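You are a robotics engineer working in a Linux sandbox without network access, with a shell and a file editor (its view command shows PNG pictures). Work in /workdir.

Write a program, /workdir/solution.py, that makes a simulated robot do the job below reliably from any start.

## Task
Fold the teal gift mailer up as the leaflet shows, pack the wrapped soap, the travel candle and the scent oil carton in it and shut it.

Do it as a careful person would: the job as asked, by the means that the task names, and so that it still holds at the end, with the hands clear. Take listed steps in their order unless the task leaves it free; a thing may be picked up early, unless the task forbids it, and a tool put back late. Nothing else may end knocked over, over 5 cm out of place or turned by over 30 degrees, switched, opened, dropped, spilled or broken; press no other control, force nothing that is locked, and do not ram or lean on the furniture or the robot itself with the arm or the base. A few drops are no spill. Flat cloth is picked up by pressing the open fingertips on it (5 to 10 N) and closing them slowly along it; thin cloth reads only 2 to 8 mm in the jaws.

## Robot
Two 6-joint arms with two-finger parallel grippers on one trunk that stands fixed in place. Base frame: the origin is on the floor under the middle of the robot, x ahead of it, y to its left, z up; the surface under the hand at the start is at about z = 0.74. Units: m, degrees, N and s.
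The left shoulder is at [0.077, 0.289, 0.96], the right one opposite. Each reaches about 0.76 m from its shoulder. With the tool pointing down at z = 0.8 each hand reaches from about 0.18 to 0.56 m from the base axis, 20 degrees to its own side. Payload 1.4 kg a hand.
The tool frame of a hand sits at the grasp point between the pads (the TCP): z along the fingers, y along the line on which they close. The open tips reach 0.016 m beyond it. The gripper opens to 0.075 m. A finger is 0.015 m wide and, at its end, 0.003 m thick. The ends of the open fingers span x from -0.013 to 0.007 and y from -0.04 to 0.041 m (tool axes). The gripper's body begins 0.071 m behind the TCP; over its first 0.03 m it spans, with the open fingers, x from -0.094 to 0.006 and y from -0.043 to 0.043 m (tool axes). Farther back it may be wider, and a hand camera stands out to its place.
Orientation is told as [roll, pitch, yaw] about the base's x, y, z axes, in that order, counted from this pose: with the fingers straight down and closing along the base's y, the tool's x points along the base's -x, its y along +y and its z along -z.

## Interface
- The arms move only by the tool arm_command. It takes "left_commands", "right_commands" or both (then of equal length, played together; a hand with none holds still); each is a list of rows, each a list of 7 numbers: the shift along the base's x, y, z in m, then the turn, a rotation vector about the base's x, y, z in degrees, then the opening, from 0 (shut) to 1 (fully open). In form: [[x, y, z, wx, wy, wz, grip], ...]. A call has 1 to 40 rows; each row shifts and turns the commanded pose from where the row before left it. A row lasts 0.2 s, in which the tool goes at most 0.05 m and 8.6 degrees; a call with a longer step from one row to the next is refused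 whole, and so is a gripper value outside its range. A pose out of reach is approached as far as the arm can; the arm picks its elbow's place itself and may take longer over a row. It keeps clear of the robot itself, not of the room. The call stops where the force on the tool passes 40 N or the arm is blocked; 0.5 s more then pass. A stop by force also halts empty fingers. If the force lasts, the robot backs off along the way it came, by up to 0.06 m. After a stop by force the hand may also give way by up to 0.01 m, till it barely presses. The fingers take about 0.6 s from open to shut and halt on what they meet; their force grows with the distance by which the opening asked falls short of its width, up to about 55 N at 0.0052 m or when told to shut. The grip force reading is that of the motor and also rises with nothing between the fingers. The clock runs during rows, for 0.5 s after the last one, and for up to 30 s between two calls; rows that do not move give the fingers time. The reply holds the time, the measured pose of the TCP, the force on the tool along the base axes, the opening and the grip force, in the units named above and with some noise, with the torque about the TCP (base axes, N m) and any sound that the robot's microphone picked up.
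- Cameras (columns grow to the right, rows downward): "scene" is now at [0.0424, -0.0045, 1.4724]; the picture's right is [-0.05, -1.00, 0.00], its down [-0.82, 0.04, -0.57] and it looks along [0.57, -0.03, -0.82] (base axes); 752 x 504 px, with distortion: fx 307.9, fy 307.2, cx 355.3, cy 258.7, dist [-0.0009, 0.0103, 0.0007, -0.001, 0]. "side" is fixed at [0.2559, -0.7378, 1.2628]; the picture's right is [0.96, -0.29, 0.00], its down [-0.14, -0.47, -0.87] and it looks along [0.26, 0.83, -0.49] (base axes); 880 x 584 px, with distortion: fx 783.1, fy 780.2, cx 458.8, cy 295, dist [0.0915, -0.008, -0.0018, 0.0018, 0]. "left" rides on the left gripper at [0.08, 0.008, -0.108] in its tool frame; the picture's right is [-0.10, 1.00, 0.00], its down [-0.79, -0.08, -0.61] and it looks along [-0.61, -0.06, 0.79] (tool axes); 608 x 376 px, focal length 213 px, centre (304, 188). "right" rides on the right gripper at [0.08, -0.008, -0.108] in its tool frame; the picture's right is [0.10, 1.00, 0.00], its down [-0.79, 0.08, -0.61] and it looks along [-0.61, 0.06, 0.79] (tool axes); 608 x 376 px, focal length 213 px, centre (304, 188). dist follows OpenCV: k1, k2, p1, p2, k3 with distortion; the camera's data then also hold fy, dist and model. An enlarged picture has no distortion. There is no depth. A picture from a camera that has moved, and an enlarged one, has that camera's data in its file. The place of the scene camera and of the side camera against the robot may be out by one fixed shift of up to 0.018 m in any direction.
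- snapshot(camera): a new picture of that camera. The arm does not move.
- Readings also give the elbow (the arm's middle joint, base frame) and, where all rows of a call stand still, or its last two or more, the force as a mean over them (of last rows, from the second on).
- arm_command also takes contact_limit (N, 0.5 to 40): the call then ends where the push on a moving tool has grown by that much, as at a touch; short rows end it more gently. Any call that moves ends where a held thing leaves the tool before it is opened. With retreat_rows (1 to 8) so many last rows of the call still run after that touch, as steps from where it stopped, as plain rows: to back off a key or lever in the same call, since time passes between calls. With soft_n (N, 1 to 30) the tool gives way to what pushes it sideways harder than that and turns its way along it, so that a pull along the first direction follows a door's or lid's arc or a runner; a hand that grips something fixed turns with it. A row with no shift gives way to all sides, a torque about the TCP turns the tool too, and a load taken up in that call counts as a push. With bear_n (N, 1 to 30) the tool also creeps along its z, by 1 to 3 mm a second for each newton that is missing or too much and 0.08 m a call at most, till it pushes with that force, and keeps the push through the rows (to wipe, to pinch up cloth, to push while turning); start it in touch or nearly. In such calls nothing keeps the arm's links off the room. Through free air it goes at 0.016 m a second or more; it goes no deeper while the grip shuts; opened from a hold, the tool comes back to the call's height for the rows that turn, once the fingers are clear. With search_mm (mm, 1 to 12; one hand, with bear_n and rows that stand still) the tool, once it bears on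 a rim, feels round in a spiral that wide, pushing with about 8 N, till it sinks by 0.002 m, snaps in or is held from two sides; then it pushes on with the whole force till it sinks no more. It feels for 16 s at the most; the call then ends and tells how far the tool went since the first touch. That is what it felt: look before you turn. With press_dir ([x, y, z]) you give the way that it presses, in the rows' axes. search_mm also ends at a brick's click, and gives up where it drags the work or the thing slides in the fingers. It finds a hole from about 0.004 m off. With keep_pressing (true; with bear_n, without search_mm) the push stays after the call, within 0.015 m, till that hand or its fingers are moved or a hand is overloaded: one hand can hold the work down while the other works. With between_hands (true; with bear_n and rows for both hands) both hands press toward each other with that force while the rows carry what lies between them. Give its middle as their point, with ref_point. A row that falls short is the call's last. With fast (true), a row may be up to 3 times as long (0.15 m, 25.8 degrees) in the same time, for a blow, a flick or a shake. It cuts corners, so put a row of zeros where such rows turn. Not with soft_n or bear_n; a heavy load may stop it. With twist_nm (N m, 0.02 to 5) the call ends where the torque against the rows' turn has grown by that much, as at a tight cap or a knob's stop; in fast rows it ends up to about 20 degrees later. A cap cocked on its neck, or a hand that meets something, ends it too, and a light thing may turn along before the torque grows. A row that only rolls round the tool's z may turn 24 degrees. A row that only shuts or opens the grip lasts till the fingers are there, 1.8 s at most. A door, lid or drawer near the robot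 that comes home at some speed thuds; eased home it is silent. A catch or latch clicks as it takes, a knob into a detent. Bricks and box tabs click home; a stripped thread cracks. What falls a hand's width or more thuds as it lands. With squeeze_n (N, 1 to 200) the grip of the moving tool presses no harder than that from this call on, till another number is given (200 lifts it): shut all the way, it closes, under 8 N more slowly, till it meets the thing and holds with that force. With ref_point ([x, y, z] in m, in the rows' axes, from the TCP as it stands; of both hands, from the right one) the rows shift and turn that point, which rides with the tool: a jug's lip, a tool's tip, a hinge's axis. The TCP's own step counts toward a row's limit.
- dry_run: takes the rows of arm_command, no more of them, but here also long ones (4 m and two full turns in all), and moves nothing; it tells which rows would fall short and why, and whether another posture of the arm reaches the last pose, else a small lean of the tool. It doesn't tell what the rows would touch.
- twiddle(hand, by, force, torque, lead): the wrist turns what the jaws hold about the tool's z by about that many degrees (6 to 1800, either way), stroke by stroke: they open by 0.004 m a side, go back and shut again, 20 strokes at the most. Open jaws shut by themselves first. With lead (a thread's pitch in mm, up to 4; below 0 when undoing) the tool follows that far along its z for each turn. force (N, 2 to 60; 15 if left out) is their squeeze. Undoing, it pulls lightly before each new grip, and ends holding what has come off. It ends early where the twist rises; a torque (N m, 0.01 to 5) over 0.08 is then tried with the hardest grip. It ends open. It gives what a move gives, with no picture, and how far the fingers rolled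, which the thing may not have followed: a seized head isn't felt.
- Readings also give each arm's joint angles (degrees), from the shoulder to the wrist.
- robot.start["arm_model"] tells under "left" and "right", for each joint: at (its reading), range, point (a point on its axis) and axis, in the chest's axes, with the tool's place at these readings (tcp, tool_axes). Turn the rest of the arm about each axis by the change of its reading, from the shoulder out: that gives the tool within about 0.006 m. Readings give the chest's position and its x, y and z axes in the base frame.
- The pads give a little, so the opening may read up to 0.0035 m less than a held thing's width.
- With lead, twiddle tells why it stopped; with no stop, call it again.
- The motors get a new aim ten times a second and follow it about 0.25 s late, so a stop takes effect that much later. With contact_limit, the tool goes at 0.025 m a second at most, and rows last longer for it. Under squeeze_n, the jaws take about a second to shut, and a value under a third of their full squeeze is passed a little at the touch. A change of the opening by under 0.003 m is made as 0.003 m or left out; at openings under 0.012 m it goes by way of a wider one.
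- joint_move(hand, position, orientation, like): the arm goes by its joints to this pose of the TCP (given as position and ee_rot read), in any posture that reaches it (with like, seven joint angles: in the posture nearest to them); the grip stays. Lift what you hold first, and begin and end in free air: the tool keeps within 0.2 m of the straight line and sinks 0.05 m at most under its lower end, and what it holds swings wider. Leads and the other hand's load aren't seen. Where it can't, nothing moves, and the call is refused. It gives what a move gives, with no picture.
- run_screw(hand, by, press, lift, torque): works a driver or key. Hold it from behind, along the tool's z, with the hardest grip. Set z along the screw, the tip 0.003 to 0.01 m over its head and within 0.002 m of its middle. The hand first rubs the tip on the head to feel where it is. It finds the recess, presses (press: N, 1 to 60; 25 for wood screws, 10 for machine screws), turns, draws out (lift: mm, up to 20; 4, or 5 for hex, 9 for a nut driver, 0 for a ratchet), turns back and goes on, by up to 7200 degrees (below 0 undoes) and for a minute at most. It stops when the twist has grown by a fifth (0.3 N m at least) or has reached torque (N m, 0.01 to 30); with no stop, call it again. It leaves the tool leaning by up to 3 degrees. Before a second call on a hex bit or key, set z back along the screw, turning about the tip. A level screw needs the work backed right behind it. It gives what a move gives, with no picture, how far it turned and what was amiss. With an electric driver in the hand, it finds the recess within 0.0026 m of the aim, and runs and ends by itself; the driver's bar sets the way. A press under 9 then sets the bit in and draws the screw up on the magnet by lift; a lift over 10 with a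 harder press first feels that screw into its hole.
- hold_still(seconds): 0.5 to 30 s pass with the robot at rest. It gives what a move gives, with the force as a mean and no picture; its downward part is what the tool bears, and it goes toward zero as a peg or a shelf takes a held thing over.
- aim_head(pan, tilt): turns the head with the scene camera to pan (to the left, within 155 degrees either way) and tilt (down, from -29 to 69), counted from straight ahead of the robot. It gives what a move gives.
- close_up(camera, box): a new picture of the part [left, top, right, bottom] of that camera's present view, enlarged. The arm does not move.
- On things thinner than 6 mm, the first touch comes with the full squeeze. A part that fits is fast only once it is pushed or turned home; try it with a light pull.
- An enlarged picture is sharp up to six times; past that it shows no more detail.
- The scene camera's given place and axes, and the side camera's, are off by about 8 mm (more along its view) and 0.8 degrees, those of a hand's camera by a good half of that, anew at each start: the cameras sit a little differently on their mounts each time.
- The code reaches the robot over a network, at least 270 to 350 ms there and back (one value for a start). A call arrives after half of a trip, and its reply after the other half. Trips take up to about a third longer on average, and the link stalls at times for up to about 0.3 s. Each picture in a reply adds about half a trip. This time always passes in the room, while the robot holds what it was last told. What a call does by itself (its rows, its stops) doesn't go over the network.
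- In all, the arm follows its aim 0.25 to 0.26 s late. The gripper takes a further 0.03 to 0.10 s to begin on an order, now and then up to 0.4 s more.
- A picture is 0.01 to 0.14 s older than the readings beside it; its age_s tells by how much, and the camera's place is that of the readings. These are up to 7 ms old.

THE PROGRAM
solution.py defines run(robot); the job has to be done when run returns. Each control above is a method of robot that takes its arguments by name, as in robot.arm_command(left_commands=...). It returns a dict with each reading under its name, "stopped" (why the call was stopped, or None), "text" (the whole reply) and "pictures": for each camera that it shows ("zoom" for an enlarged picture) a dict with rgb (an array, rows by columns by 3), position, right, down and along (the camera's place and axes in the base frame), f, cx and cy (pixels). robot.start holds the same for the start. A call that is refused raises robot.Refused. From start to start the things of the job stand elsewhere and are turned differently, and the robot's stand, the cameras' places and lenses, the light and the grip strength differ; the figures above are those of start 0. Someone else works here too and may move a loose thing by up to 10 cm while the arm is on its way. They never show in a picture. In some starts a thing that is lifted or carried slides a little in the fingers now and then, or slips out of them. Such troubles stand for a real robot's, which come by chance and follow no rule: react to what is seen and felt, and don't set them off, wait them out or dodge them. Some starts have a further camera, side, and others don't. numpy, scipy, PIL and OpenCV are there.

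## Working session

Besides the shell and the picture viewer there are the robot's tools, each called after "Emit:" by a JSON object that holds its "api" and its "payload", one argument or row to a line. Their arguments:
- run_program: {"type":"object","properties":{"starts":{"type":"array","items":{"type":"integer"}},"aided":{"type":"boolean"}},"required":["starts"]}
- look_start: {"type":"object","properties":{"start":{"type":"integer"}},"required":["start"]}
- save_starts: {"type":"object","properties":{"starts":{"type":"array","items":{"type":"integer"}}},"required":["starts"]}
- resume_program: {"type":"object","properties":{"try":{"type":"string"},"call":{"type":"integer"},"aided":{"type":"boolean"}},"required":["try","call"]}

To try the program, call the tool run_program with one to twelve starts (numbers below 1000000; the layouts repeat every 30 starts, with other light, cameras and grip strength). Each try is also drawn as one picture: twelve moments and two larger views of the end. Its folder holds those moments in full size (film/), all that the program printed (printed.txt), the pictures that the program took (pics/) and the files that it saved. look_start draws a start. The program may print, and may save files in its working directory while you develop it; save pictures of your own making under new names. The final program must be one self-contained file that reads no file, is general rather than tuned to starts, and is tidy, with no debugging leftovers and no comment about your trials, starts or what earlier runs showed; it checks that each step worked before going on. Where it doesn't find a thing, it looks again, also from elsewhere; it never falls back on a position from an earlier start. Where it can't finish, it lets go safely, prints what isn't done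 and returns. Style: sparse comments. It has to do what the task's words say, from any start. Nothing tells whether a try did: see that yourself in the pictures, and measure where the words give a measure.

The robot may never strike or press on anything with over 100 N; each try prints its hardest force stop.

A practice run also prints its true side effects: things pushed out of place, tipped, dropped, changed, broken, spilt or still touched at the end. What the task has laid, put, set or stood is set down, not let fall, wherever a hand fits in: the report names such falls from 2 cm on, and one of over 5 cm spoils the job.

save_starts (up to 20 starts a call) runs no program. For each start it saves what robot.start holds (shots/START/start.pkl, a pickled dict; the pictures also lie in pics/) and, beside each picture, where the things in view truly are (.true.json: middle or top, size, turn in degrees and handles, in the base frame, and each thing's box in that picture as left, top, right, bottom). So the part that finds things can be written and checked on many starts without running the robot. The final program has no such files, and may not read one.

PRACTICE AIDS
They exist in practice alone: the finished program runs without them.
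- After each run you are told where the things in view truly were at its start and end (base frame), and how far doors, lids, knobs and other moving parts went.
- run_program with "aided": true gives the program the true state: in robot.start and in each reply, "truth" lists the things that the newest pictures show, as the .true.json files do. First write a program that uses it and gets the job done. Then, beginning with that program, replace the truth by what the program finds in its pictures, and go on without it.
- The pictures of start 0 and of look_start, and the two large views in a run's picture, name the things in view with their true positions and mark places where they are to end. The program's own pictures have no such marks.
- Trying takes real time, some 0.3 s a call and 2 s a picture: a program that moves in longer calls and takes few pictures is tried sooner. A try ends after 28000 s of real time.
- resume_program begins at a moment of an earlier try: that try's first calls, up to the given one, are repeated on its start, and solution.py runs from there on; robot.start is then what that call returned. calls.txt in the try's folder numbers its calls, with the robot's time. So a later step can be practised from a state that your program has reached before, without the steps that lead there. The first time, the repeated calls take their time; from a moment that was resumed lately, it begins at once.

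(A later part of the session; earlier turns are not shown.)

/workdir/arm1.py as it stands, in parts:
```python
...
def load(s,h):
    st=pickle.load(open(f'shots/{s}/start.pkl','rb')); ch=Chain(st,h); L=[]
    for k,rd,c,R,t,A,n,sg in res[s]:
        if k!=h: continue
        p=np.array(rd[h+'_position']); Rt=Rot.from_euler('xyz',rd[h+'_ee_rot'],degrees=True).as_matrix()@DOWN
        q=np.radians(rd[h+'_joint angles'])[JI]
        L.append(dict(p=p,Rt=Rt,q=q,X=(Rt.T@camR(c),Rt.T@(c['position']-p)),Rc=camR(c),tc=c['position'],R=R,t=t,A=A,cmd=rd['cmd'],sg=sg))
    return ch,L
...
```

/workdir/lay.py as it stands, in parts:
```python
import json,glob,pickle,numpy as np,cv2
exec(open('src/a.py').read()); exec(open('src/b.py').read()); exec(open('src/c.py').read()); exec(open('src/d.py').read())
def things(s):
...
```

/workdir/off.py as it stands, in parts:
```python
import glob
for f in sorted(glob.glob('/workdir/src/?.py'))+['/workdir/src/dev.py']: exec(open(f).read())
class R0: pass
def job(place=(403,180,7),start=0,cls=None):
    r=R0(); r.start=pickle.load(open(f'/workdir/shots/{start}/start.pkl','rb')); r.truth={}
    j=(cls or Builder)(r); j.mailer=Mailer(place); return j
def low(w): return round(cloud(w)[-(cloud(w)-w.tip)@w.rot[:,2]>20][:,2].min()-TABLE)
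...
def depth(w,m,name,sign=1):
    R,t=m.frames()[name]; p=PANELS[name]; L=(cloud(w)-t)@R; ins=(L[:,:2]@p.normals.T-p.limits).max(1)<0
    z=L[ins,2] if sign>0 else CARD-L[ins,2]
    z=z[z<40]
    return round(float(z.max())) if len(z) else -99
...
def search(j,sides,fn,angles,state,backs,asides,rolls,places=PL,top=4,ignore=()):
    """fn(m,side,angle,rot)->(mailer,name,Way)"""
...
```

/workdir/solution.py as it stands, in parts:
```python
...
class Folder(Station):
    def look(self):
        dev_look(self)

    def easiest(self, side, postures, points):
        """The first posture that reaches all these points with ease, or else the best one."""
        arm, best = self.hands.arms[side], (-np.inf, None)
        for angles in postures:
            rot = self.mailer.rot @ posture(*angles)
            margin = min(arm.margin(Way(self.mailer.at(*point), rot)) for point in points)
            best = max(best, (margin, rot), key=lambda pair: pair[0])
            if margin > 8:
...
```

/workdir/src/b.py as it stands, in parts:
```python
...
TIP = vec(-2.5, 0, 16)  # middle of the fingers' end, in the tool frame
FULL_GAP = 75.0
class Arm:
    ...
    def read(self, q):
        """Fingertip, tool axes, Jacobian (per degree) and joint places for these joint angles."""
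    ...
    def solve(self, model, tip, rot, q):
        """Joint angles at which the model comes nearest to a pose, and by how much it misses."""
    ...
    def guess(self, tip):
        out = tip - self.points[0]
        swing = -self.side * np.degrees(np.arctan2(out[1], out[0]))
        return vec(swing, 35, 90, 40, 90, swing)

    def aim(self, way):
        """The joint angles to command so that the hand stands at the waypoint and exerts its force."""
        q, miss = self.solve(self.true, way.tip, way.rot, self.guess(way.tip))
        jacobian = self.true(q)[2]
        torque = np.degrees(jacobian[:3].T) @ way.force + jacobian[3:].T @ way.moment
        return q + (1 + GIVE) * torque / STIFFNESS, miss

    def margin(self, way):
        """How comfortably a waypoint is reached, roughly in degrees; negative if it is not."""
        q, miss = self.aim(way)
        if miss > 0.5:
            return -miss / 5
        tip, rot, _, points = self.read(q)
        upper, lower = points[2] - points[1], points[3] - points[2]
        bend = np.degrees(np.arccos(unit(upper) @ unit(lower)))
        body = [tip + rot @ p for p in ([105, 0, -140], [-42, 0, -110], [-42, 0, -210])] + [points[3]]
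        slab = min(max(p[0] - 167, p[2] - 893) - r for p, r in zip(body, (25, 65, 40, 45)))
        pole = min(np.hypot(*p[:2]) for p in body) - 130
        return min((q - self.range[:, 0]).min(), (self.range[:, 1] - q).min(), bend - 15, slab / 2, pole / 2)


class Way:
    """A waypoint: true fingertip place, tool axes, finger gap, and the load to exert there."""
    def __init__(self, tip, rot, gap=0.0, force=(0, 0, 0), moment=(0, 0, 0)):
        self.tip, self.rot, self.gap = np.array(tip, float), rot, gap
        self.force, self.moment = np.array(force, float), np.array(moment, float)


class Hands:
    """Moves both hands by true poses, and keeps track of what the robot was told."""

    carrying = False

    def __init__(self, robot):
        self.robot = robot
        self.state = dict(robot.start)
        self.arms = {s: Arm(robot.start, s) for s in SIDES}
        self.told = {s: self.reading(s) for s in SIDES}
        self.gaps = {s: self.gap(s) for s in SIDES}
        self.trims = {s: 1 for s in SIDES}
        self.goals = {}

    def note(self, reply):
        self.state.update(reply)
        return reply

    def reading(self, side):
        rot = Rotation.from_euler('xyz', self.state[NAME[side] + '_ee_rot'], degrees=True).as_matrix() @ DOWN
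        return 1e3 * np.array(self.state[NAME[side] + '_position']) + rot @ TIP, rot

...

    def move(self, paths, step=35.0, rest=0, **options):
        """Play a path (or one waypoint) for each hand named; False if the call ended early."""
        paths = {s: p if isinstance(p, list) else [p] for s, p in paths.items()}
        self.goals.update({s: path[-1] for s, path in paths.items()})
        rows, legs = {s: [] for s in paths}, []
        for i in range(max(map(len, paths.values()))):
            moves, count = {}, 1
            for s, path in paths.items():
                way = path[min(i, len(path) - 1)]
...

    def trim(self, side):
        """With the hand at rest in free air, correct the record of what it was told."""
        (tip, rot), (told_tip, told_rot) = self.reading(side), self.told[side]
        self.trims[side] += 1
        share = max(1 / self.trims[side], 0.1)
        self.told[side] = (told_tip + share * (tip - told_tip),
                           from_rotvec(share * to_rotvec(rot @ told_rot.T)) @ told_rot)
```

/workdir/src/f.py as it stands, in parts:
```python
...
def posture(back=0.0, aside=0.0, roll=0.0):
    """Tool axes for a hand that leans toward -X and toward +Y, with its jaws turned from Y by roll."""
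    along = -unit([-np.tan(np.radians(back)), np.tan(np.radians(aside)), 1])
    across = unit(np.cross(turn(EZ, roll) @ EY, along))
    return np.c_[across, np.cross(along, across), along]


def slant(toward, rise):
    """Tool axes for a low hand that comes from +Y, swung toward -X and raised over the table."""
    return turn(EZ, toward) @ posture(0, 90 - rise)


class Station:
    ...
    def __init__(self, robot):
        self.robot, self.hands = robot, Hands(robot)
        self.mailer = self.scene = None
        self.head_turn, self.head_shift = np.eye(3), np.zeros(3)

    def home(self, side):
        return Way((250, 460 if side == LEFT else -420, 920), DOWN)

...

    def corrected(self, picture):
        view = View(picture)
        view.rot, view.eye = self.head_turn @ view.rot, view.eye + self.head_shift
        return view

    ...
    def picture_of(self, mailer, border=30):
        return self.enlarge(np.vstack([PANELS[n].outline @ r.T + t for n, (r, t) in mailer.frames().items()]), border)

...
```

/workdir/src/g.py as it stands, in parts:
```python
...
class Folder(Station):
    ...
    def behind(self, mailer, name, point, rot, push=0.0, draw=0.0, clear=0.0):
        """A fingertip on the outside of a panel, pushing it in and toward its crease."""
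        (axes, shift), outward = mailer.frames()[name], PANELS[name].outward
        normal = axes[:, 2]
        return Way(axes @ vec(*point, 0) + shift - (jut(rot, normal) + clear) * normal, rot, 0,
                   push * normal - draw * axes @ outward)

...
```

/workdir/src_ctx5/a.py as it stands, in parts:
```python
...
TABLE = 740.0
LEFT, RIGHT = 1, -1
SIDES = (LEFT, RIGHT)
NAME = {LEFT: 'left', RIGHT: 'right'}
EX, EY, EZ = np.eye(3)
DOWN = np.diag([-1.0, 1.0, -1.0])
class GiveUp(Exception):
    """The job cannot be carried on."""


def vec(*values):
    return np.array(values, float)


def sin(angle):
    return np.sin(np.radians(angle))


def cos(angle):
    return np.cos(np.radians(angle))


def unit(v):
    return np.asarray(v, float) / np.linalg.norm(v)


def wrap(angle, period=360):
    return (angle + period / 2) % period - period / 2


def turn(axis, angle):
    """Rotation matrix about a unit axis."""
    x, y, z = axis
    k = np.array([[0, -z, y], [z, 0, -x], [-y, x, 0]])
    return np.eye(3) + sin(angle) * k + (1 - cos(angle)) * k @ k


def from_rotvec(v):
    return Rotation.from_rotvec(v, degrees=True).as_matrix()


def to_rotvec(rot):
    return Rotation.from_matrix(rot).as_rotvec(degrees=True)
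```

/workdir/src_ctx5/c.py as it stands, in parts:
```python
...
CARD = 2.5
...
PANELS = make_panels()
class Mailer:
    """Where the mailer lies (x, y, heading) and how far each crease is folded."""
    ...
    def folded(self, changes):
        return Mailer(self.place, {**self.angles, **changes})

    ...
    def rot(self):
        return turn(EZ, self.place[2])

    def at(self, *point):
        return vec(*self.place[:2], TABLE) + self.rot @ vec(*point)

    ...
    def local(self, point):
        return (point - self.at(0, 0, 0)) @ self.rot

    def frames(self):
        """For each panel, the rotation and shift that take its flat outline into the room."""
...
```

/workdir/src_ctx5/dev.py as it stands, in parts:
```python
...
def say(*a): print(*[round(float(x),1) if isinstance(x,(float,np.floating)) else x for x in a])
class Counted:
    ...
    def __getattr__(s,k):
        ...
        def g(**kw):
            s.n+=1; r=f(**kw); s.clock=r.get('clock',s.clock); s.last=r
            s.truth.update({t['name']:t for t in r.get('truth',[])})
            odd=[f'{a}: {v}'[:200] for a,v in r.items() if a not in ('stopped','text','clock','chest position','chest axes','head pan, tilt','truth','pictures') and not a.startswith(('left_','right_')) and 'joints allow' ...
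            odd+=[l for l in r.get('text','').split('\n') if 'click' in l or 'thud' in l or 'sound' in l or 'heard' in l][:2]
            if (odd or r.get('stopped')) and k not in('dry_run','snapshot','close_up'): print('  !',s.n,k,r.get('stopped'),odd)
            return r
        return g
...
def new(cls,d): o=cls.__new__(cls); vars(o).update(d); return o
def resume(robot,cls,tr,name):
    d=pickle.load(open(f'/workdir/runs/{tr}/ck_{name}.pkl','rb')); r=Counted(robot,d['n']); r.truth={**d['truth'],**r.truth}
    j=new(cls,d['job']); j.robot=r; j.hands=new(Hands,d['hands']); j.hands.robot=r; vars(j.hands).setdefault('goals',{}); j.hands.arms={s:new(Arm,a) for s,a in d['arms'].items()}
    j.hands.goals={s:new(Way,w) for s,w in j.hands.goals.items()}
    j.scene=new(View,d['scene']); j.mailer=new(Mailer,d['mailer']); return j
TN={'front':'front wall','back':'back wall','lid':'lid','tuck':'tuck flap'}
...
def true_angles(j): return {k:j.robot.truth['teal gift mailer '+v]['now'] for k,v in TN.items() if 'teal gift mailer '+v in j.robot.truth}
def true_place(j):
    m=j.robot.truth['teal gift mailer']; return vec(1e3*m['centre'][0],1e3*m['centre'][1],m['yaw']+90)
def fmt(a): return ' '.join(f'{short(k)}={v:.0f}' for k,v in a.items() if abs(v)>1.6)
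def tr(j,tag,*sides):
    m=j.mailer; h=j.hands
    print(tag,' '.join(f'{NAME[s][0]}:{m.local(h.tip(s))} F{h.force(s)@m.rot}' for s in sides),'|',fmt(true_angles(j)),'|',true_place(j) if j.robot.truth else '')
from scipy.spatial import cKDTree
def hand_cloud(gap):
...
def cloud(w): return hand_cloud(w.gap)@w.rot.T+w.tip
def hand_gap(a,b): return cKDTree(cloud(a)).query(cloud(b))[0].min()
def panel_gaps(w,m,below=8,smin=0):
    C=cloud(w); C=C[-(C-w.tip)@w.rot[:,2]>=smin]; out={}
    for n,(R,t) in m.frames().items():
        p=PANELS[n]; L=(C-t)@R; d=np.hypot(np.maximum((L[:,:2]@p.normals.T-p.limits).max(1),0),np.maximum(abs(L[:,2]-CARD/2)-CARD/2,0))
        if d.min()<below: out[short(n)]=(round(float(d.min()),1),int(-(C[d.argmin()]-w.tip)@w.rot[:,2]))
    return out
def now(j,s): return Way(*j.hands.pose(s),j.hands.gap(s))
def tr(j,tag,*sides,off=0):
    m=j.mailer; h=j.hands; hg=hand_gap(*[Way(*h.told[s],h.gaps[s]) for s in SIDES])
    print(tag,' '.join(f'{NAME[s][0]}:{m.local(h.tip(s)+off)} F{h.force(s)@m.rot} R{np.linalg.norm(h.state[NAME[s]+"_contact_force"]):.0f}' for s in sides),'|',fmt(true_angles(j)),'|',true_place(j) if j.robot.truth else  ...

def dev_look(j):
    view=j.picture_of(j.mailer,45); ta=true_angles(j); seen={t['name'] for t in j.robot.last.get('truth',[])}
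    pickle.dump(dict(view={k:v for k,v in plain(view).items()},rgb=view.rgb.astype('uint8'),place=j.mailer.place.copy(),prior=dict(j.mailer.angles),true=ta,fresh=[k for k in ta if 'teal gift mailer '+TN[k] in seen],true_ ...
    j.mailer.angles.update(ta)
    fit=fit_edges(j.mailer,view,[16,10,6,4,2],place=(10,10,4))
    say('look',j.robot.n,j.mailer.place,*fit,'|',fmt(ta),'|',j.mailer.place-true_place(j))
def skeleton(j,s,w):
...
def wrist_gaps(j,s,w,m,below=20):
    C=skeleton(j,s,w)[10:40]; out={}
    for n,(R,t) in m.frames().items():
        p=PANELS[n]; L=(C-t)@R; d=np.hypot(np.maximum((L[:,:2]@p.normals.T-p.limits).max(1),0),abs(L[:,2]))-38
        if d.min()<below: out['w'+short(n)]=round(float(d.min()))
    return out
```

```bash
cd /workdir && python3 - <<'E'
from off import *
j=job(); a=j.hands.arms[LEFT]
D=pickle.load(open('runs/046_start0/dry.pkl','rb')); last=None
for po,y,z,txt in D:
    m=re.search(r'\(row (\d+): (.*?); short by ([\d.]+) m',txt)
    if not m: print(po,y,z,txt[:80]); continue
    r=int(m[1]); x=430-10*(r-1)+1e3*float(m[3]); rot=posture(*po); t=vec(x,y,z)
    if r==1: print(po,y,z,'row1',m[2][:40]); continue
    q=a.solve(a.read,t,rot,a.guess(t))[0]; P=a.read(q)[3]; C=cloud(Way(t,rot,0)); low=C[C[:,2]<893]
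    print(po,y,z,m[2][-22:],'x',x,'cam',(t+rot@[105,0,-140]).round(),'minx',low[:,0].min().round(),'wrist',P[3].round(),'mg',round(a.margin(Way(t,rot))))
E
```

```text
(0, 0, 0) 60 720  meet the robot's body x 267.0 cam [162.  60. 860.] minx 152.0 wrist [308.  60. 976.] mg -15
(0, 0, 0) 160 720  meet the robot's body x 268.0 cam [163. 160. 860.] minx 154.0 wrist [309. 160. 976.] mg -15
(0, 0, 0) 250 715  meet the robot's body x 269.0 cam [164. 250. 855.] minx 154.0 wrist [310. 250. 971.] mg -14
(0, 0, 0) 350 720  meet the robot's body x 267.0 cam [162. 350. 860.] minx 152.0 wrist [309. 350. 976.] mg -15
(0, 0, 0) 160 800  meet the robot's body x 174.0 cam [ 69. 160. 940.] minx 164.0 wrist [ 215.  160. 1056.] mg -8
(20, 15, 0) 60 720  meet the robot's body x 308.0 cam [163.  94. 812.] minx 145.0 wrist [263. 124. 968.] mg -15
(20, 15, 0) 160 720  meet the robot's body x 309.0 cam [164. 194. 812.] minx 146.0 wrist [260. 216. 968.] mg -14
(20, 15, 0) 250 715  meet the robot's body x 309.0 cam [164. 284. 807.] minx 146.0 wrist [262. 295. 965.] mg -14
(20, 15, 0) 350 720  meet the robot's body x 309.0 cam [164. 384. 812.] minx 146.0 wrist [272. 388. 972.] mg -14
(20, 15, 0) 160 800  meet the robot's body x 226.0 cam [ 81. 194. 892.] minx 72.0 wrist [ 179.  221. 1048.] mg -13
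(40, 15, 0) 60 720  meet the robot's body x 294.0 cam [125.  88. 758.] minx 102.0 wrist [185. 131. 944.] mg -33
(40, 15, 0) 160 720  meet the robot's body x 294.0 cam [125. 188. 758.] minx 102.0 wrist [172. 224. 940.] mg -33
(40, 15, 0) 250 715 (1 is at the shoulder) x 290.0 cam [121. 278. 753.] minx 98.0 wrist [161. 291. 934.] mg -1
(40, 15, 0) 350 720  meet the robot's body x 294.0 cam [125. 378. 758.] minx 102.0 wrist [178. 368. 947.] mg -33
(40, 15, 0) 160 800  meet the robot's body x 331.0 cam [162. 188. 838.] minx 139.0 wrist [ 206.  220. 1019.] mg -15
(55, 0, 0) 60 720  meet the robot's body x 325.0 cam [150.  60. 714.] minx 113.0 wrist [178.  97. 919.] mg -21
(55, 0, 0) 160 720  meet the robot's body x 325.0 cam [150. 160. 714.] minx 113.0 wrist [162. 197. 911.] mg -21
(55, 0, 0) 250 715 (1 is at the shoulder) x 367.0 cam [192. 250. 709.] minx 155.0 wrist [184. 266. 897.] mg -1
(55, 0, 0) 350 720 (1 is at the shoulder) x 361.0 cam [186. 350. 714.] minx 149.0 wrist [178. 334. 902.] mg -1
(55, 0, 0) 160 800  meet the robot's body x 339.0 cam [164. 160. 794.] minx 142.0 wrist [174. 196. 990.] mg -14
(25, 30, 0) 60 720  meet the robot's body x 307.0 cam [159. 125. 788.] minx 139.0 wrist [241. 170. 944.] mg -16
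(25, 30, 0) 160 720  meet the robot's body x 308.0 cam [160. 225. 788.] minx 140.0 wrist [241. 254. 948.] mg -16
(25, 30, 0) 250 715  meet the robot's body x 305.0 cam [157. 315. 783.] minx 137.0 wrist [249. 330. 948.] mg -17
(25, 30, 0) 350 720  meet the robot's body x 308.0 cam [160. 415. 788.] minx 140.0 wrist [272. 431. 958.] mg -16
(25, 30, 0) 160 800  meet the robot's body x 299.0 cam [151. 225. 868.] minx 131.0 wrist [ 232.  254. 1027.] mg -20
(5, 25, -90) 60 720  meet the robot's body x 215.0 cam [204. 214. 802.] minx 163.0 wrist [184. 123. 970.] mg -13
(5, 25, -90) 160 720  meet the robot's body x 215.0 cam [204. 314. 802.] minx 163.0 wrist [181. 213. 972.] mg -13
(5, 25, -90) 250 715  meet the robot's body x 215.0 cam [204. 404. 797.] minx 163.0 wrist [192. 290. 971.] mg -13
(5, 25, -90) 350 720 (1 is at the shoulder) x 241.0 cam [230. 504. 802.] minx 189.0 wrist [236. 394. 976.] mg -1
(5, 25, -90) 160 800  meet the robot's body x 194.0 cam [183. 314. 882.] minx 143.0 wrist [ 160.  216. 1052.] mg -20
(30, 20, -90) 60 720  meet the robot's body x 268.0 cam [201. 201. 800.] minx 131.0 wrist [163. 109. 948.] mg -13
(30, 20, -90) 160 720  meet the robot's body x 268.0 cam [201. 301. 800.] minx 131.0 wrist [153. 205. 946.] mg -13
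(30, 20, -90) 250 715 (1 is at the shoulder) x 285.0 cam [218. 391. 795.] minx 142.0 wrist [160. 275. 942.] mg 0
(30, 20, -90) 350 720  meet the robot's body x 268.0 cam [201. 491. 800.] minx 131.0 wrist [161. 355. 955.] mg -13
(30, 20, -90) 160 800  meet the robot's body x 238.0 cam [171. 301. 880.] minx 141.0 wrist [ 128.  208. 1027.] mg -23
(20, 40, -60) 60 720  meet the robot's body x 222.0 cam [146. 214. 753.] minx 115.0 wrist [157. 184. 938.] mg -23
(20, 40, -60) 160 720 (1 is at the shoulder) x 225.0 cam [149. 314. 753.] minx 118.0 wrist [156. 261. 944.] mg -1
(20, 40, -60) 250 715  meet the robot's body x 221.0 cam [145. 404. 748.] minx 114.0 wrist [179. 334. 951.] mg -24
(20, 40, -60) 350 720  meet the robot's body x 222.0 cam [146. 504. 753.] minx 115.0 wrist [206. 454. 952.] mg -23
(20, 40, -60) 160 800  meet the robot's body x 240.0 cam [164. 314. 833.] minx 133.0 wrist [ 169.  260. 1025.] mg -14
(45, 40, -90) 60 720  meet the robot's body x 325.0 cam [240. 212. 738.] minx 135.0 wrist [176. 165. 903.] mg -18
(45, 40, -90) 160 720  meet the robot's body x 338.0 cam [253. 312. 738.] minx 148.0 wrist [175. 246. 904.] mg -17
(45, 40, -90) 250 715 (1 is at the shoulder) x 316.0 cam [231. 402. 733.] minx 126.0 wrist [155. 307. 907.] mg -1
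(45, 40, -90) 350 720  meet the robot's body x 311.0 cam [226. 502. 738.] minx 121.0 wrist [186. 399. 929.] mg -12
(45, 40, -90) 160 800 (1 is at the shoulder) x 307.0 cam [222. 312. 818.] minx 191.0 wrist [148. 249. 984.] mg -1
(0, -30, 90) 60 720 row1 joint 6 at its end (1 is at the shoulder
(0, -30, 90) 160 720 row1 joint 6 at its end (1 is at the shoulder
(0, -30, 90) 250 715 (1 is at the shoulder) x 280.0 cam [280.  89. 784.] minx 237.0 wrist [296. 187. 965.] mg -1
(0, -30, 90) 350 720  meet the robot's body x 207.0 cam [207. 189. 789.] minx 164.0 wrist [208. 295. 973.] mg -13
(0, -30, 90) 160 800 row1 joint 6 at its end (1 is at the shoulder
```

```bash
cd /workdir && sed -i 's/max(p\[0\] - 167, p\[2\] - 893) - r/max(p[0] - 140, p[2] - 880) - r/' src/b.py && cat > /tmp/d1.py <<'E'
from off import *
j=job()
BOX={'front':88,'back':88,**{(e,s):90 for e in('front ear','back ear','outer') for s in SIDES},**{('top',s):80 for s in SIDES},**{('inner',s):100 for s in SIDES}}
def sl(side,toward,rise,roll=0): return turn(EZ,side*toward)@posture(0,side*(90-rise))@turn(EZ,side*roll)
PLS=((420,0,0),(420,80,0),(420,160,0),(420,160,15),(450,80,0),(390,80,0),(420,220,10))
def mg(side,fn):
    out=[]
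    for p in PLS:
        m=Mailer(p).folded(BOX); out.append(round(j.hands.arms[side].margin(fn(m))))
    return out
E
cat /tmp/d1.py - > /tmp/d2.py <<'E'
print('wing')
for a,t,r in ((-10,5,30),(0,8,30),(30,12,30),(60,20,32),(90,25,35),(120,40,38),(145,55,40),(162,60,40),(162,70,35)):
    def f(m,side): 
        mm=m.folded({('wing',side):a}); return j.behind(mm,('wing',side),(160,side*120),m.rot@sl(side,t,r),2.5)
    m=Mailer(PLS[0]).folded(BOX); w=f(m,LEFT); mm=m.folded({('wing',LEFT):a})
    print(a,t,r,mg(LEFT,lambda m:f(m,LEFT)),mg(RIGHT,lambda m:f(m,RIGHT)),'low',low(w),'in',depth(w,mm,('wing',LEFT)),panel_gaps(w,mm,10,10),wrist_gaps(j,LEFT,w,mm))
print('grip wall')
for X,z,b,asd in ((-12,38,38,0),(-12,38,33,0),(-15,38,30,0),(-5,30,27,0),(-12,38,45,0)):
    def f(m,side): return Way(m.at(X,side*90,z),m.rot@posture(b,side*asd),9,-12*EZ)
    m=Mailer(PLS[0]).folded({**BOX,('wing',LEFT):86}); w=f(m,LEFT); w.gap=30; g=panel_gaps(w,m,12,0)
    print(X,z,b,mg(LEFT,lambda m:f(m,LEFT)),mg(RIGHT,lambda m:f(m,RIGHT)),{k:v for k,v in g.items() if k in('front','back','lid','Lwi','tuck')})
print('tuck')
for asd in (30,45):
  for a in (0,30,60,85,100):
    def f(m,side):
        R=turn(EY,-a); return Way(m.at(54,side*25,160)+m.rot@R@vec(0,0,12),m.rot@R@posture(0,side*asd,-90*side),4)
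    m=Mailer(PLS[0]).folded({**BOX,('wing',LEFT):86,('wing',RIGHT):86,'tuck':a,'back':90}); w=f(m,LEFT); g=panel_gaps(w,m,15,10); g.pop('tuck',0)
    print(asd,a,mg(LEFT,lambda m:f(m,LEFT)),mg(RIGHT,lambda m:f(m,RIGHT)),g,'hands',round(hand_gap(w,Way(m.at(-12,-90,38),m.rot@posture(38),9))))
print('close')
for b,asd in ((0,35),(10,35),(10,45)):
  for X,z in ((50,190),(10,150),(-20,70)):
    def f(m,side): return Way(m.at(X,side*20,z),m.rot@posture(b,side*asd,-90*side),60,-4*EZ)
    print(b,asd,X,z,mg(LEFT,lambda m:f(m,LEFT)),mg(RIGHT,lambda m:f(m,RIGHT)))
E
python3 - < /tmp/d2.py
```

```text
wing
-10 5 30 [28, 28, 4, 29, 22, 29, 9] [28, 31, 35, -3, 31, 31, 0] low 110 in 4 {'Lwi': (1.0, 11)} {}
0 8 30 [29, 28, 12, 28, 28, 28, 15] [29, 32, 37, 6, 32, 32, 20] low 110 in 3 {'Lwi': (0.3, 12)} {}
30 12 30 [29, 27, 24, 27, 27, 27, 26] [29, 34, 41, 31, 34, 35, 38] low 111 in 2 {'Lwi': (2.5, 12)} {}
60 20 32 [36, 31, 29, 31, 31, 30, 29] [36, 43, 51, 39, 42, 44, 47] low 114 in 2 {'Lwi': (5.0, 12)} {}
90 25 35 [44, 37, 32, 37, 37, 37, 32] [44, 53, 48, 47, 51, 48, 53] low 115 in 2 {'Lwi': (6.6, 11)} {}
120 40 38 [44, 42, 43, 30, 50, 35, 41] [44, 41, 35, 48, 42, 39, 39] low 116 in 0 {'Lwi': (6.9, 12)} {}
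145 55 40 [35, 37, 38, 26, 45, 30, 33] [35, 27, 22, 34, 29, 26, 27] low 117 in 1 {'Lwi': (7.0, 12)} {}
162 60 40 [30, 38, 37, 27, 40, 31, 32] [30, 23, 18, 30, 25, 21, 23] low 116 in 1 {'Lwi': (4.6, 12)} {}
162 70 35 [22, 29, 28, 20, 30, 24, 23] [22, 15, 10, 22, 17, 13, 15] low 115 in 1 {'Lwi': (7.5, 11)} {}
grip wall
-12 38 38 [16, 14, 11, 5, 28, 0, 5] [16, 18, 20, 33, 32, 5, 29] {'Lwi': (8.7, 65)}
-12 38 33 [21, 19, 17, 10, 33, 5, 11] [21, 23, 25, 38, 37, 9, 34] {'Lwi': (8.1, 65)}
-15 38 30 [23, 21, 19, 12, 35, 7, 13] [23, 25, 26, 39, 39, 11, 34] {'Lwi': (7.1, 81)}
-5 30 27 [31, 29, 28, 20, 44, 15, 22] [31, 32, 34, 47, 47, 18, 24] {'Lwi': (0.0, 81)}
-12 38 45 [11, 8, 5, -1, 21, -6, -2] [11, 14, 16, 28, 27, 0, 25] {'front': (8.9, 44)}
tuck
30 0 [25, 25, 21, 33, 19, 30, 24] [25, 5, -6, -10, -3, 25, -13] {} hands 78
30 30 [58, 49, 38, 50, 48, 51, 39] [58, 63, 41, 36, 55, 67, 10] {} hands 59
30 60 [40, 29, 23, 21, 35, 23, 19] [40, 51, 52, 46, 50, 44, 50] {} hands 43
30 85 [2, -7, -14, -14, -2, -12, -18] [2, 13, 24, 21, 16, 10, 31] {} hands 28
30 100 [-24, -39, -52, -50, -32, -42, -66] [-24, -10, 1, 0, -7, -13, 10] {} hands 28
45 0 [41, 34, 23, 42, 28, 38, 25] [41, 36, 10, -5, 20, 48, -7] {'lid': (13.5, 12)} hands 79
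45 30 [55, 45, 31, 44, 44, 47, 32] [55, 62, 58, 48, 61, 64, 34] {'lid': (13.1, 12)} hands 75
45 60 [36, 27, 25, 18, 34, 21, 20] [36, 46, 49, 44, 47, 43, 48] {'lid': (13.0, 12)} hands 70
45 85 [-2, -9, -10, -18, -3, -15, -15] [-2, 7, 18, 18, 11, 4, 26] {'lid': (13.0, 12), 'Lwi': (9.5, 65)} hands 57
45 100 [-27, -41, -49, -52, -30, -45, -54] [-27, -13, -1, 0, -8, -17, 9] {'lid': (11.6, 11), 'Lwi': (4.3, 70)} hands 57
close
0 35 50 190 [26, 24, 19, 32, 18, 29, 21] [26, 14, -4, -9, -6, 29, -12]
0 35 10 150 [42, 39, 32, 44, 34, 42, 34] [42, 40, 15, -2, 31, 45, -6]
0 35 -20 70 [60, 53, 38, 51, 51, 55, 39] [60, 61, 42, 28, 53, 64, -2]
10 35 50 190 [40, 38, 33, 44, 34, 41, 35] [40, 34, 0, -4, 19, 42, -9]
10 35 10 150 [54, 51, 44, 56, 48, 54, 44] [54, 52, 32, 18, 45, 56, -2]
10 35 -20 70 [61, 53, 45, 42, 57, 45, 45] [61, 70, 52, 45, 64, 66, 25]
10 45 50 190 [49, 44, 34, 50, 40, 47, 36] [49, 47, 25, -2, 35, 55, -4]
10 45 10 150 [55, 50, 40, 52, 50, 51, 41] [55, 60, 48, 32, 56, 62, 13]
10 45 -20 70 [55, 49, 40, 37, 50, 41, 41] [55, 62, 63, 53, 60, 59, 40]
```

```bash
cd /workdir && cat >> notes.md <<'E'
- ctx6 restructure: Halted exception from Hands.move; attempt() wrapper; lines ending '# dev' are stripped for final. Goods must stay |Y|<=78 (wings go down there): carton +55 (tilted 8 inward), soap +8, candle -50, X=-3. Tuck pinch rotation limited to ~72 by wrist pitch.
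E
python3 - <<'E'
s=open('src/a.py').read()
s=s.replace('''    """The job cannot be carried on."""
''','''    """The job cannot be carried on."""


class Halted(Exception):
    """A step did not go as planned and has to be begun again."""
''')
open('src/a.py','w').write(s)
s=open('src/b.py').read()
a=s.index("    def move("); b=s.index("    def trim(")
s=s[:a]+'''    def rows(self, paths, step):
        """The commanded poses and gaps, row by row, each with the number of its waypoint."""
        rows, poses = [], dict(self.told)
        for leg in range(max(map(len, paths.values()))):
            ways = {s: path[min(leg, len(path) - 1)] for s, path in paths.items()}
            ends = {s: self.arms[s].read(self.arms[s].aim(way)[0])[:2] for s, way in ways.items()}
            steps = [difference(poses[s], ends[s]) for s in paths]
            count = int(max(max(np.linalg.norm(d[:3]) / step, np.linalg.norm(d[3:]) / 8) for d in steps)) + 1
            rows += [(leg, {s: (between(poses[s], ends[s], (k + 1) / count), np.clip(ways[s].gap, 0, FULL_GAP))
                            for s in paths}) for k in range(count)]
            poses.update(ends)
        return rows

    def play(self, rows, **options):
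        """One call of the robot. Returns how many rows were done, and why it ended early if it did."""
        sides, commands = list(rows[0][1]), {}
        poses = {s: [self.told[s]] + [row[s][0] for _, row in rows] for s in sides}
        for s in sides:
            commands[NAME[s] + '_commands'] = [
                [*(difference(a, b) / [1e3, 1e3, 1e3, 1, 1, 1]).tolist(), float(row[s][1] / FULL_GAP)]
                for a, b, (_, row) in zip(poses[s], poses[s][1:], rows)]
        idle = {s: self.reading(s) for s in SIDES if s not in sides}
        reply = self.note(self.robot.arm_command(**commands, **options))
        short = {s: why for s in sides for key, why in reply.items() if key.startswith(NAME[s] + ' hand out of reach')}
        trouble = reply['stopped'] or ' '.join(short.values())
        numbers = re.findall(r'row (\\d+)', trouble)
        done = min([int(n) for n in numbers] + [len(rows)])
        for s in sides:
            self.told[s], self.gaps[s] = rows[done - 1][1][s]
        for s, why in short.items():
            length = np.linalg.norm(difference(*poses[s][done - 1:done + 1])[:3])
            lack = 1e3 * float((re.findall(r'short by ([\\d.]+) m', why) or [0])[0])
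            self.told[s], self.trims[s] = between(*poses[s][done - 1:done + 1], max(0, 1 - lack / (length + 0.1))), 0
        for s in SIDES if reply['stopped'] else ():
            self.told[s], self.trims[s] = idle.get(s) or self.reading(s), 0
        return done, trouble

    def move(self, paths, step=35.0, rest=0, **options):
        """Play a path (or one waypoint) for each hand named."""
        paths = {s: p if isinstance(p, list) else [p] for s, p in paths.items()}
        self.goals.update({s: path[-1] for s, path in paths.items()})
        rows = self.rows(paths, step)
        rows += rows[-1:] * rest
        for first in range(0, len(rows), 40):
            done, trouble = self.play(rows[first:first + 40], **options)
            if 'left the tool' in trouble and not self.carrying:
                # Card sliding out of open jaws stops the call and takes the load off both hands.
                leg = rows[first + done - 1][0]
                return self.move({s: paths.get(s, [])[leg:] or self.goals[s] for s in self.goals}, step, rest, **options)
            if trouble:
                raise Halted(trouble)

'''+s[b:]
s=s.replace('''        self.goals = {}

    def note(self, reply):
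        self.state.update(reply)
''','''        self.goals = {}

    def note(self, reply):
        self.state.update(reply)
        self.clicks += str(reply.get('heard')).count('click')
''').replace('''    carrying = False
''','''    carrying, clicks = False, 0
''').replace('''class Hands:''','''def difference(start, end):
    """The shift of the TCP and the turn that lead from one pose to another."""
    return np.r_[end[0] - start[0] - (end[1] - start[1]) @ TIP, to_rotvec(end[1] @ start[1].T)]


def between(start, end, share):
    return start[0] + share * (end[0] - start[0]), from_rotvec(share * to_rotvec(end[1] @ start[1].T)) @ start[1]


class Hands:''').replace('''        self.force, self.moment = np.array(force, float), np.array(moment, float)
''','''        self.force, self.moment = np.array(force, float), np.array(moment, float)

    def but(self, shift=0.0, **changes):
        return Way(**{**vars(self), 'tip': self.tip + shift, **changes})
''')
a=s.index("        (tip, rot), (told_tip, told_rot) = self.reading(side)")
s=s[:a]+'''        self.trims[side] += 1
        self.told[side] = between(self.told[side], self.reading(side), max(1 / self.trims[side], 0.1))

'''
open('src/b.py','w').write(s)

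s=open('src/f.py').read()
s=s.replace('''def slant(toward, rise):
    """Tool axes for a low hand that comes from +Y, swung toward -X and raised over the table."""
    return turn(EZ, toward) @ posture(0, 90 - rise)''','''def slant(side, toward, rise):
    """Tool axes for a low hand that comes from its side, swung toward -X and raised over the table."""
    return turn(EZ, side * toward) @ posture(0, side * (90 - rise))''')
open('src/f.py','w').write(s)
E
cat > src/g.py <<'E'
# ---------------------------------------------------------------- handling the card


def jut(rot, direction):
    """How far the end of a finger stands out from its middle in a direction."""
    x, y, z = direction @ rot
    return max(6.2 * x, -4.5 * x) + 1.3 * (1 - z)


def pressing(point, rot, force=0.0):
    return Way(point + jut(rot, -EZ) * EZ, rot, 0, -force * EZ)


def behind(mailer, name, point, rot, push=0.0, draw=0.0, clear=0.0):
    """A fingertip on the outside of a panel, pushing it in and toward its crease."""
    (axes, shift), outward = mailer.frames()[name], PANELS[name].outward
    normal = axes[:, 2]
    return Way(axes @ vec(*point, 0) + shift - (jut(rot, normal) + clear) * normal, rot, 0,
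               push * normal - draw * axes @ outward)


def moment(name, angle, rest):
    """Roughly what it takes, in N mm, to bend a crease from its rest to an angle."""
    kind = name if isinstance(name, str) else name[0]
    limit = {'front': 230, 'back': 230, 'lid': 170, 'tuck': 160, 'front ear': 50, 'back ear': 50}.get(kind, 105)
    return limit * np.clip((angle - rest) / max(12, 0.7 * rest), 0, 1)


def rest_after(peak):
    """The angle to which a crease springs back."""
    return max(0.0, 0.6 * (peak - 16))


class Handler(Station):
    def easiest(self, side, options, ways):
        """The first option whose waypoints are all reached with ease, or else the best one."""
        best = (-np.inf, None)
        for option in options:
            margin = min(self.hands.arms[side].margin(way) for way in ways(option))
            best = max(best, (margin, option), key=lambda pair: pair[0])
            if margin > 8:
                break
        if best[0] < 8: say('   posture', side, best[1] if np.ndim(best[1]) < 2 else '', best[0])  # dev
        return best[1]

    def stance(self, side, postures, point, force=0.0):
        """Tool axes with which a fingertip can bear on a point of the mailer."""
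        m = self.mailer
        return m.rot @ posture(*self.easiest(
            side, postures, lambda p: [pressing(m.at(*point, CARD), m.rot @ posture(*p), force)]))

    def travel(self, side, way, height=90):
        """Go to a waypoint by way of a safe height."""
        tip, rot = self.hands.pose(side)
        level = max(TABLE + height, min(tip[2], way.tip[2]))
        self.hands.move({side: [Way((*tip[:2], max(level, tip[2])), rot, self.hands.gaps[side]),
                                way.but(max(0, level - way.tip[2]) * EZ), way]}, rest=2)
        self.hands.trim(side)

    def press(self, spots, force):
        """Set fingertips on the card and bear down: spots gives a point and tool axes for each hand."""
        for side, (point, rot) in spots.items():
            self.travel(side, pressing(point + 8 * EZ, rot))
        self.hands.move({s: [pressing(p - 2 * EZ, rot)] * 2 + [pressing(p, rot, force)]
                         for s, (p, rot) in spots.items()}, step=8)

    def hold(self, side, point, postures, force):
        self.press({side: (self.mailer.at(*point, CARD), self.stance(side, postures, point, force))}, force)

    def lift_off(self, *sides, height=30):
        ways = {s: Way(*self.hands.pose(s), self.hands.gaps[s]) for s in sides}
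        self.hands.move({s: [way, way.but(height * EZ)] for s, way in ways.items()})

    def pry(self, side, name, edge, span, rot, top):
        """Bend a flat flap up with one hand: one finger bears on the card behind the crease, the
        other takes the flap by its cut edge, and the hand rocks over the first."""
        hands, panel = self.hands, PANELS[name]
        out, axis = self.mailer.rot @ panel.outward, self.mailer.rot @ panel.axis
        pivot = self.mailer.at(*edge, CARD + jut(rot, -EZ)) - span * out

        def rocked(angle, lift, gap, inner=0.0, outer=0.0):
            half = turn(axis, angle) @ out * (gap / 2 + 1)
            return Way(pivot + half + lift * EZ, turn(axis, angle) @ rot, gap,
                       -(inner + outer) * EZ, (inner - outer) * np.cross(half, EZ))

        wide = span + 5
        self.travel(side, rocked(-2.3, 6, wide))
        hands.move({side: [rocked(-2.3, -2, wide)] * 2 + [rocked(-2.3, 0, wide, 22, 5)]}, step=6)
        hands.move({side: rocked(-2.3, 0, span - 1, 22, 5).but(gap=0)}, squeeze_n=12, rest=7)
        tr(self, f'pinched {hands.gap(side):.1f}', side)  # dev
        hands.move({side: [rocked(a, 0, span - 1, 25, -min(3, a / 4)).but(gap=0) for a in np.linspace(0, top, 8)]})
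        tr(self, f'rocked {hands.gap(side):.1f}', side)  # dev
        hands.move({side: [rocked(top, 0, span - 1, 12).but(gap=span + 12)] * 2 + [
            rocked(top / 2, 0, span + 12, 4), rocked(top / 2, 50, span + 12)]}, squeeze_n=200)

    def sweep(self, side, path, angles, most=4.0):
        """Follow path(angle, extra push) through the angles, pushing harder where the fingertip falls behind."""
        extra = 0.0
        for start, end in zip(angles, angles[1:]):
            steps = np.linspace(start, end, 4)[1:]
            for _ in range(3):
                self.hands.move({side: [path(a, extra) for a in steps]}, step=12)
                way = path(end, 0.0)
                lag = (way.tip - self.hands.tip(side)) @ unit(path(end, 1.0).force - way.force)
                extra, steps = np.clip(extra + 0.15 * lag, 0, most), [end]
                trace(self, f'  a{end:.0f} extra {extra:.1f}', side, way)  # dev
                if lag < 5:
                    break

    def on_wall(self, side, place, lean, down=0.0):
        """Jaws shut on the top of a side wall."""
        m = Mailer(place)
        return Way(m.at(-12, 90 * side, 39), m.rot @ posture(lean), 0, -down * EZ)

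    def grip_wall(self, side, down, *places):
        """Take the box by a side wall, in a way that also suits these other places."""
        place = self.mailer.place
        lean = self.easiest(side, (33, 39, 44), lambda b: [self.on_wall(side, p, b, down) for p in (place, *places)])
        way = self.on_wall(side, place, lean)
        self.travel(side, way.but(38 * EZ, gap=30), height=110)
        self.hands.move({side: way.but(gap=30)}, step=15, rest=1)
        self.hands.move({side: way}, squeeze_n=25, rest=5)
        if not 6 < self.hands.gap(side) < 12:
            raise Halted('the wall is not in the jaws')
        self.hands.move({side: self.on_wall(side, place, lean, down)}, step=8)
        return lean

    def let_go_wall(self, side):
        way = Way(*self.hands.pose(side), 28)
        self.hands.move({side: [way.but(gap=0), way, way, way.but(-45 * way.rot[:, 2]), way.but(
            -45 * way.rot[:, 2] + 50 * EZ)]}, step=20, squeeze_n=200)

    def slide_box(self, route):
        """Slide the box along a list of places, held by a side wall."""
        side = max(SIDES, key=lambda s: min(self.hands.arms[s].margin(self.on_wall(s, p, 36))
                                            for p in (route[0], route[-1])))
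        lean = self.grip_wall(side, 1.0, route[-1])
        self.hands.move({side: [self.on_wall(side, p, lean, 1.0) for p in route]}, step=15, rest=2)
        self.let_go_wall(side)
        self.mailer.place = route[-1].copy()

    def slide_blank(self, route, force=6):
        """Slide the unfolded mailer along a list of places, with a fingertip on each side panel."""
        def ways(side, lean, places):
            return [pressing(m.at(-10, 118 * side, CARD), m.rot @ posture(lean[0], side * lean[1]), force)
                    for m in map(Mailer, places)]

        leans = ((10, 15), (20, 25), (0, 25), (30, 15), (28, 38), (10, 42), (40, 25), (-10, 15))
        paths = {s: ways(s, self.easiest(s, leans, lambda lean: ways(s, lean, (route[0], route[-1]))), route)
                 for s in SIDES}
        self.press({s: (self.mailer.at(-10, 118 * s, CARD), path[0].rot) for s, path in paths.items()}, force)
        self.hands.move({s: [b.but(force=b.force + 0.42 * force * unit(b.tip - a.tip)) for a, b in zip(path, path[1:])]
                         for s, path in paths.items()}, step=15, rest=1)
        self.lift_off(*SIDES)
        self.mailer.place = route[-1].copy()


E
cat > src/h.py <<'E'
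# ---------------------------------------------------------------- making the box

# How the hand stands (lean back, lean aside, roll) at each angle of an ear, stroke by stroke.
FRONT_STROKE = [(-30, 15, 35, -60), (30, 22, 40, -60), (90, 15, 40, -60), (150, 3, 40, -60)]
FIRST_BACK_STROKE = [(-20, 12, 45, 0), (50, 20, 45, 0), (90, 20, 45, 8)]
LAST_BACK_STROKE = [(90, 35, 42, -90), (125, 32, 35, -90)]


class Builder(Handler):
    def pry_front(self):
        rot = self.stance(LEFT, [(0, a, -90) for a in (0, 12, -12)], (-80, 50), 27)
        self.pry(LEFT, 'front', (-108.7, 50), 60, rot, 32 if self.mailer.angles['front'] < 4 else 40)

    def scoop(self, point, roll=15.0, force=(0, 0, 0)):
        """The open left hand, lying low, with its lower fingertip at a point."""
        rot = self.mailer.rot @ slant(LEFT, 25, 22) @ turn(EZ, roll)
        return Way(point + rot[:, 1] * FULL_GAP / 2 * np.sign(rot[2, 1]), rot, FULL_GAP, force)

    def raise_back(self):
        """Pressing the bent front flap flat tips the rest of the blank up, and a finger gets under the lid."""
        m, hands = self.mailer, self.hands
        spot, rot = m.at(-98, -30, CARD), self.stance(RIGHT, [(20, -35, 90), (30, -40, 90)], (-98, -30), 8)
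        self.travel(RIGHT, pressing(spot + (10 + 44 * sin(m.angles['front'])) * EZ, rot))
        hands.move({RIGHT: [pressing(spot, rot), pressing(spot, rot, 8)]}, step=8)
        self.travel(LEFT, self.scoop(m.at(120, 165, 17)), height=150)
        hands.move({LEFT: [self.scoop(m.at(145, 110, 17)), self.scoop(m.at(157, 85, 25))]}, step=15)
        tr(self, 'under', LEFT, RIGHT, fresh=True)  # dev
        self.lift_off(RIGHT)
        self.hold(RIGHT, (-25, -30), [(30, -35, 90), (35, -40, 90)], 16)

        def at(angle):
            normal = m.way(-sin(angle), 0, cos(angle))
            return self.scoop(m.at(54 + 104 * cos(angle), 85, 104 * sin(angle)), 0.55 * angle + 7, 2 * normal)

        hands.move({LEFT: [at(a) for a in (30, 50, 70, 90)]}, step=15, rest=1)
        tr(self, 'raised', LEFT, RIGHT, fresh=True)  # dev
        hands.move({LEFT: [at(a) for a in (75, 60, 45, 30)] + [at(30).but(m.way(-25, 100, 30), force=0 * EZ)]}, step=20)
        self.lift_off(RIGHT, height=15)
        m.angles['back'] = 40

    def before_front(self, rest):
        """The left fingertip's path on the outside of the front wall."""
        m = self.mailer
        rot = self.stance(LEFT, [(b, 20, -90) for b in (30, 25, 20, 15)], (-112, 42))
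        lean = np.degrees(np.arctan2(rot[:, 2] @ m.way(1, 0, 0), -rot[2, 2]))

        def at(angle, extra=0.0, clear=0.0):
            radius = np.interp(angle, (15, 45, 100, 140), (47, 45, 45, 43))
            clear += (54.6 - radius) * np.tan(np.radians(np.clip(100 - lean - angle, 0, 60)))
            push = (moment('front', angle, rest) + 27 * max(0, angle - 134)) / radius
            draw = push * np.interp(angle, (30, 70), (0.7, 0))
            return behind(m.folded({'front': angle}), 'front', (-54.1 - radius, 42), rot, push + extra, draw, clear)

        start = at(rest, clear=6)
        start.tip[2] = max(start.tip[2], TABLE + jut(rot, -EZ) + 2)
        self.travel(LEFT, start.but(m.way(-6, 0, 0)))
        return at

    def fold_front(self, peak=154):
        self.hold(RIGHT, (20, -35), [(10, -45, 0), (18, -45, 0), (25, -45, 0)], 22)
        self.confirm()
        rest = self.mailer.angles['front']
        at = self.before_front(rest)
        self.sweep(LEFT, at, [*np.linspace(rest, 130, int((130 - rest) / 20) + 2), (130 + peak) / 2, peak])
        tr(self, 'peak', LEFT, RIGHT, fresh=True)  # dev
        self.hands.move({LEFT: [at(a) for a in (140, 130, 115, 100)] + [at(88, 0, 12)]}, step=15)
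        self.lift_off(LEFT, height=50)
        self.lift_off(RIGHT, height=60)
        self.mailer.angles['front'] = rest_after(peak)

    def behind_lid(self, angle, extra=0.0, rest=999.0, slid=0.0):
        """The left fingertip behind the lid, with the back wall at this angle; slid takes it down onto the wall."""
        m, radius = self.mailer, 106 - 63 * slid
        toward, rise = np.interp(angle, (60, 110), (25, 10)), np.interp(angle, (60, 110), (22, 33)) + 27 * slid
        push = (moment('back', angle, rest) + 27 * max(0, angle - 134)) / radius
        return behind(m.folded({'back': angle}), 'back', (54.1 + radius, 76 - 14 * slid),
                      m.rot @ slant(LEFT, toward, rise), push + extra)

    def reach_behind_lid(self):
        start = self.behind_lid(self.mailer.angles['back'] - 14)
        self.travel(LEFT, start.but(-90 * start.rot[:, 2]))
        self.hands.move({LEFT: start}, step=20)

    def fold_back(self, peak=152):
        m, rest = self.mailer, self.mailer.angles['back']
        self.hold(RIGHT, (-15, -122), [(0, -40, 0), (10, -45, 0)], 22)
        self.confirm()
        self.reach_behind_lid()
        self.sweep(LEFT, lambda a, extra: self.behind_lid(a, extra, rest), np.linspace(rest, 126, 4), most=1)
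        self.hands.move({LEFT: [self.behind_lid(124, 0, 68, k) for k in (0.25, 0.5, 0.75, 1)]}, step=12, rest=1)
        self.sweep(LEFT, lambda a, extra: self.behind_lid(a, extra, 68, 1), [124, 134, (134 + peak) / 2, peak])
        tr(self, 'peak', LEFT, RIGHT, fresh=True)  # dev
        ways = [self.behind_lid(a, 0, 86, 1) for a in (140, 130, 115, 100, 85)]
        self.hands.move({LEFT: ways + [ways[-1].but(m.way(25, 0, 0)), ways[-1].but(m.way(25, 120, 60))]}, step=18)
        self.lift_off(RIGHT)
        m.angles['back'] = rest_after(peak)

    def stroke_ear(self, name, stroke, peak):
        m, side = self.mailer, name[1]
        rest, (angles, *leans) = m.angles[name], np.array(stroke).T

        def at(angle, rest, clear=0.0):
            back, aside, roll = (np.interp(angle, angles, lean) for lean in leans)
            point = (71 * np.sign(PANELS[name].outline[0, 0]), 126 * side)
            return behind(m.folded({name: angle}), name, point, m.rot @ posture(back, side * aside, side * roll),
                          moment(name, angle, rest) / 36, 0, clear)

        start, after = at(min(rest, 75) - 8, rest, clear=10), max(rest, rest_after(peak))
        self.travel(side, start.but(m.way(0, 45 * side, 45)), height=70)
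        self.hands.move({side: [start] + [at(a, rest) for a in np.arange(peak, rest - 8, -12)[::-1]]}, step=15, rest=1)
        tr(self, f'ear {peak:.0f}', side, fresh=True)  # dev
        ways = [at(after + k * (peak - after), after, c) for k, c in ((0.7, 0), (0.4, 2), (0.1, 6), (-0.1, 10))]
        self.hands.move({side: ways + [ways[-1].but(m.way(0, 55 * side, 55))]}, step=20)
        m.angles[name] = after

    def hold_panel(self, side):
        self.hold(side, (0, 125 * side), [(b, a * side, -90 * side) for b, a in ((15, 25), (20, 40))], 20)
        self.confirm()

    def fold_ears(self, side, least):
        angles, front, back = self.mailer.angles, ('front ear', side), ('back ear', side)
        if angles['outer', -side] < 20:
            self.hold_panel(-side)
        else:
            self.grip_wall(-side, 12)
            self.confirm()
        if angles[back] < 25:
            self.stroke_ear(back, FIRST_BACK_STROKE, 86)
        if angles[front] < least:
            self.stroke_ear(front, FRONT_STROKE, 164)
        if angles[back] < least:
            self.stroke_ear(back, LAST_BACK_STROKE, 164)
        self.withdraw(-side)

    def square_walls(self):
        """Nudge the front and back wall upright, so that the ears lie under the side walls' tops."""
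        m = self.mailer
        self.hold_panel(RIGHT)
        self.reach_behind_lid()
        ways = [self.behind_lid(a, 0, 78) for a in (80, 90, 98, 98, 88, 76, 68)]
        self.hands.move({LEFT: ways + [ways[-1].but(m.way(0, 120, 30))]}, step=15)
        self.hands.move({LEFT: Way(m.at(-110, 200, 130), m.rot @ posture(20, 20, -90))})
        at = self.before_front(m.angles['front'])
        self.hands.move({LEFT: [at(85), at(96, 1), at(96, 1), at(88), at(78, 0, 10)]}, step=8)
        self.lift_off(LEFT, RIGHT, height=50)
        m.angles.update(front=85, back=85)

    def pry_side(self, side):
        rot = self.stance(side, [(b, 0, 0) for b in (27, 34, 20)], (-10, 180 * side), 27)
        self.pry(side, ('inner', side), (-10, 208.8 * side), 60, rot, 30)
        self.mailer.angles['inner', side] = 9

    def rolling(self, side, angle, lean):
        """The finger that rolls a side wall over. The angle is that of the inner wall against the table."""
        m = self.mailer
        outer, top, inner = ((name, side) for name in ('outer', 'top', 'inner'))
        first = m.angles[top] + m.angles[inner]
        wall = np.clip(angle - first - np.interp(angle - first, (0, 30), (0, 15)), m.angles[outer], 90)
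        strip = np.clip(angle - wall - m.angles[inner] - 10, m.angles[top], 80)
        shape = m.folded({outer: wall, top: strip, inner: angle - wall - strip})
        reach = np.interp(angle, (min(first, 30), 55), (38, 17))
        rot = m.rot @ posture(lean, side * np.interp(angle, (55, 110, 170), (45, 25, 0)))
        way = behind(shape, inner, (0, (155.1 + reach) * side), rot)
        push = np.interp(angle, (115, 130), (1.4, 4.6))
        gap = np.interp(angle, (115, 150), (0, 1)) * max(0, 110 - side * m.local(way.tip)[1])
        return way.but(side * gap / 2 * rot[:, 1], gap=gap,
                       force=push * m.way(0, -side * sin(min(angle, 180)), cos(min(angle, 180))))

    def astride(self, side, lean, gap, height, down=0.0, clear=0.0):
        """Open jaws on both sides of a side wall, the outer finger close to it."""
        m = self.mailer
        return Way(m.at(0, side * (94.6 + clear - gap / 2), height), m.rot @ posture(lean), gap, -down * EZ)

    def shearing(self, side, lean, tilt, along=-5.0, height=17.0, squeeze=36.0):
        """Jaws shut on a side wall and tilted toward the box, which drives the inner wall down."""
        m = self.mailer
        rot = m.rot @ turn(EX, side * tilt) @ posture(lean)
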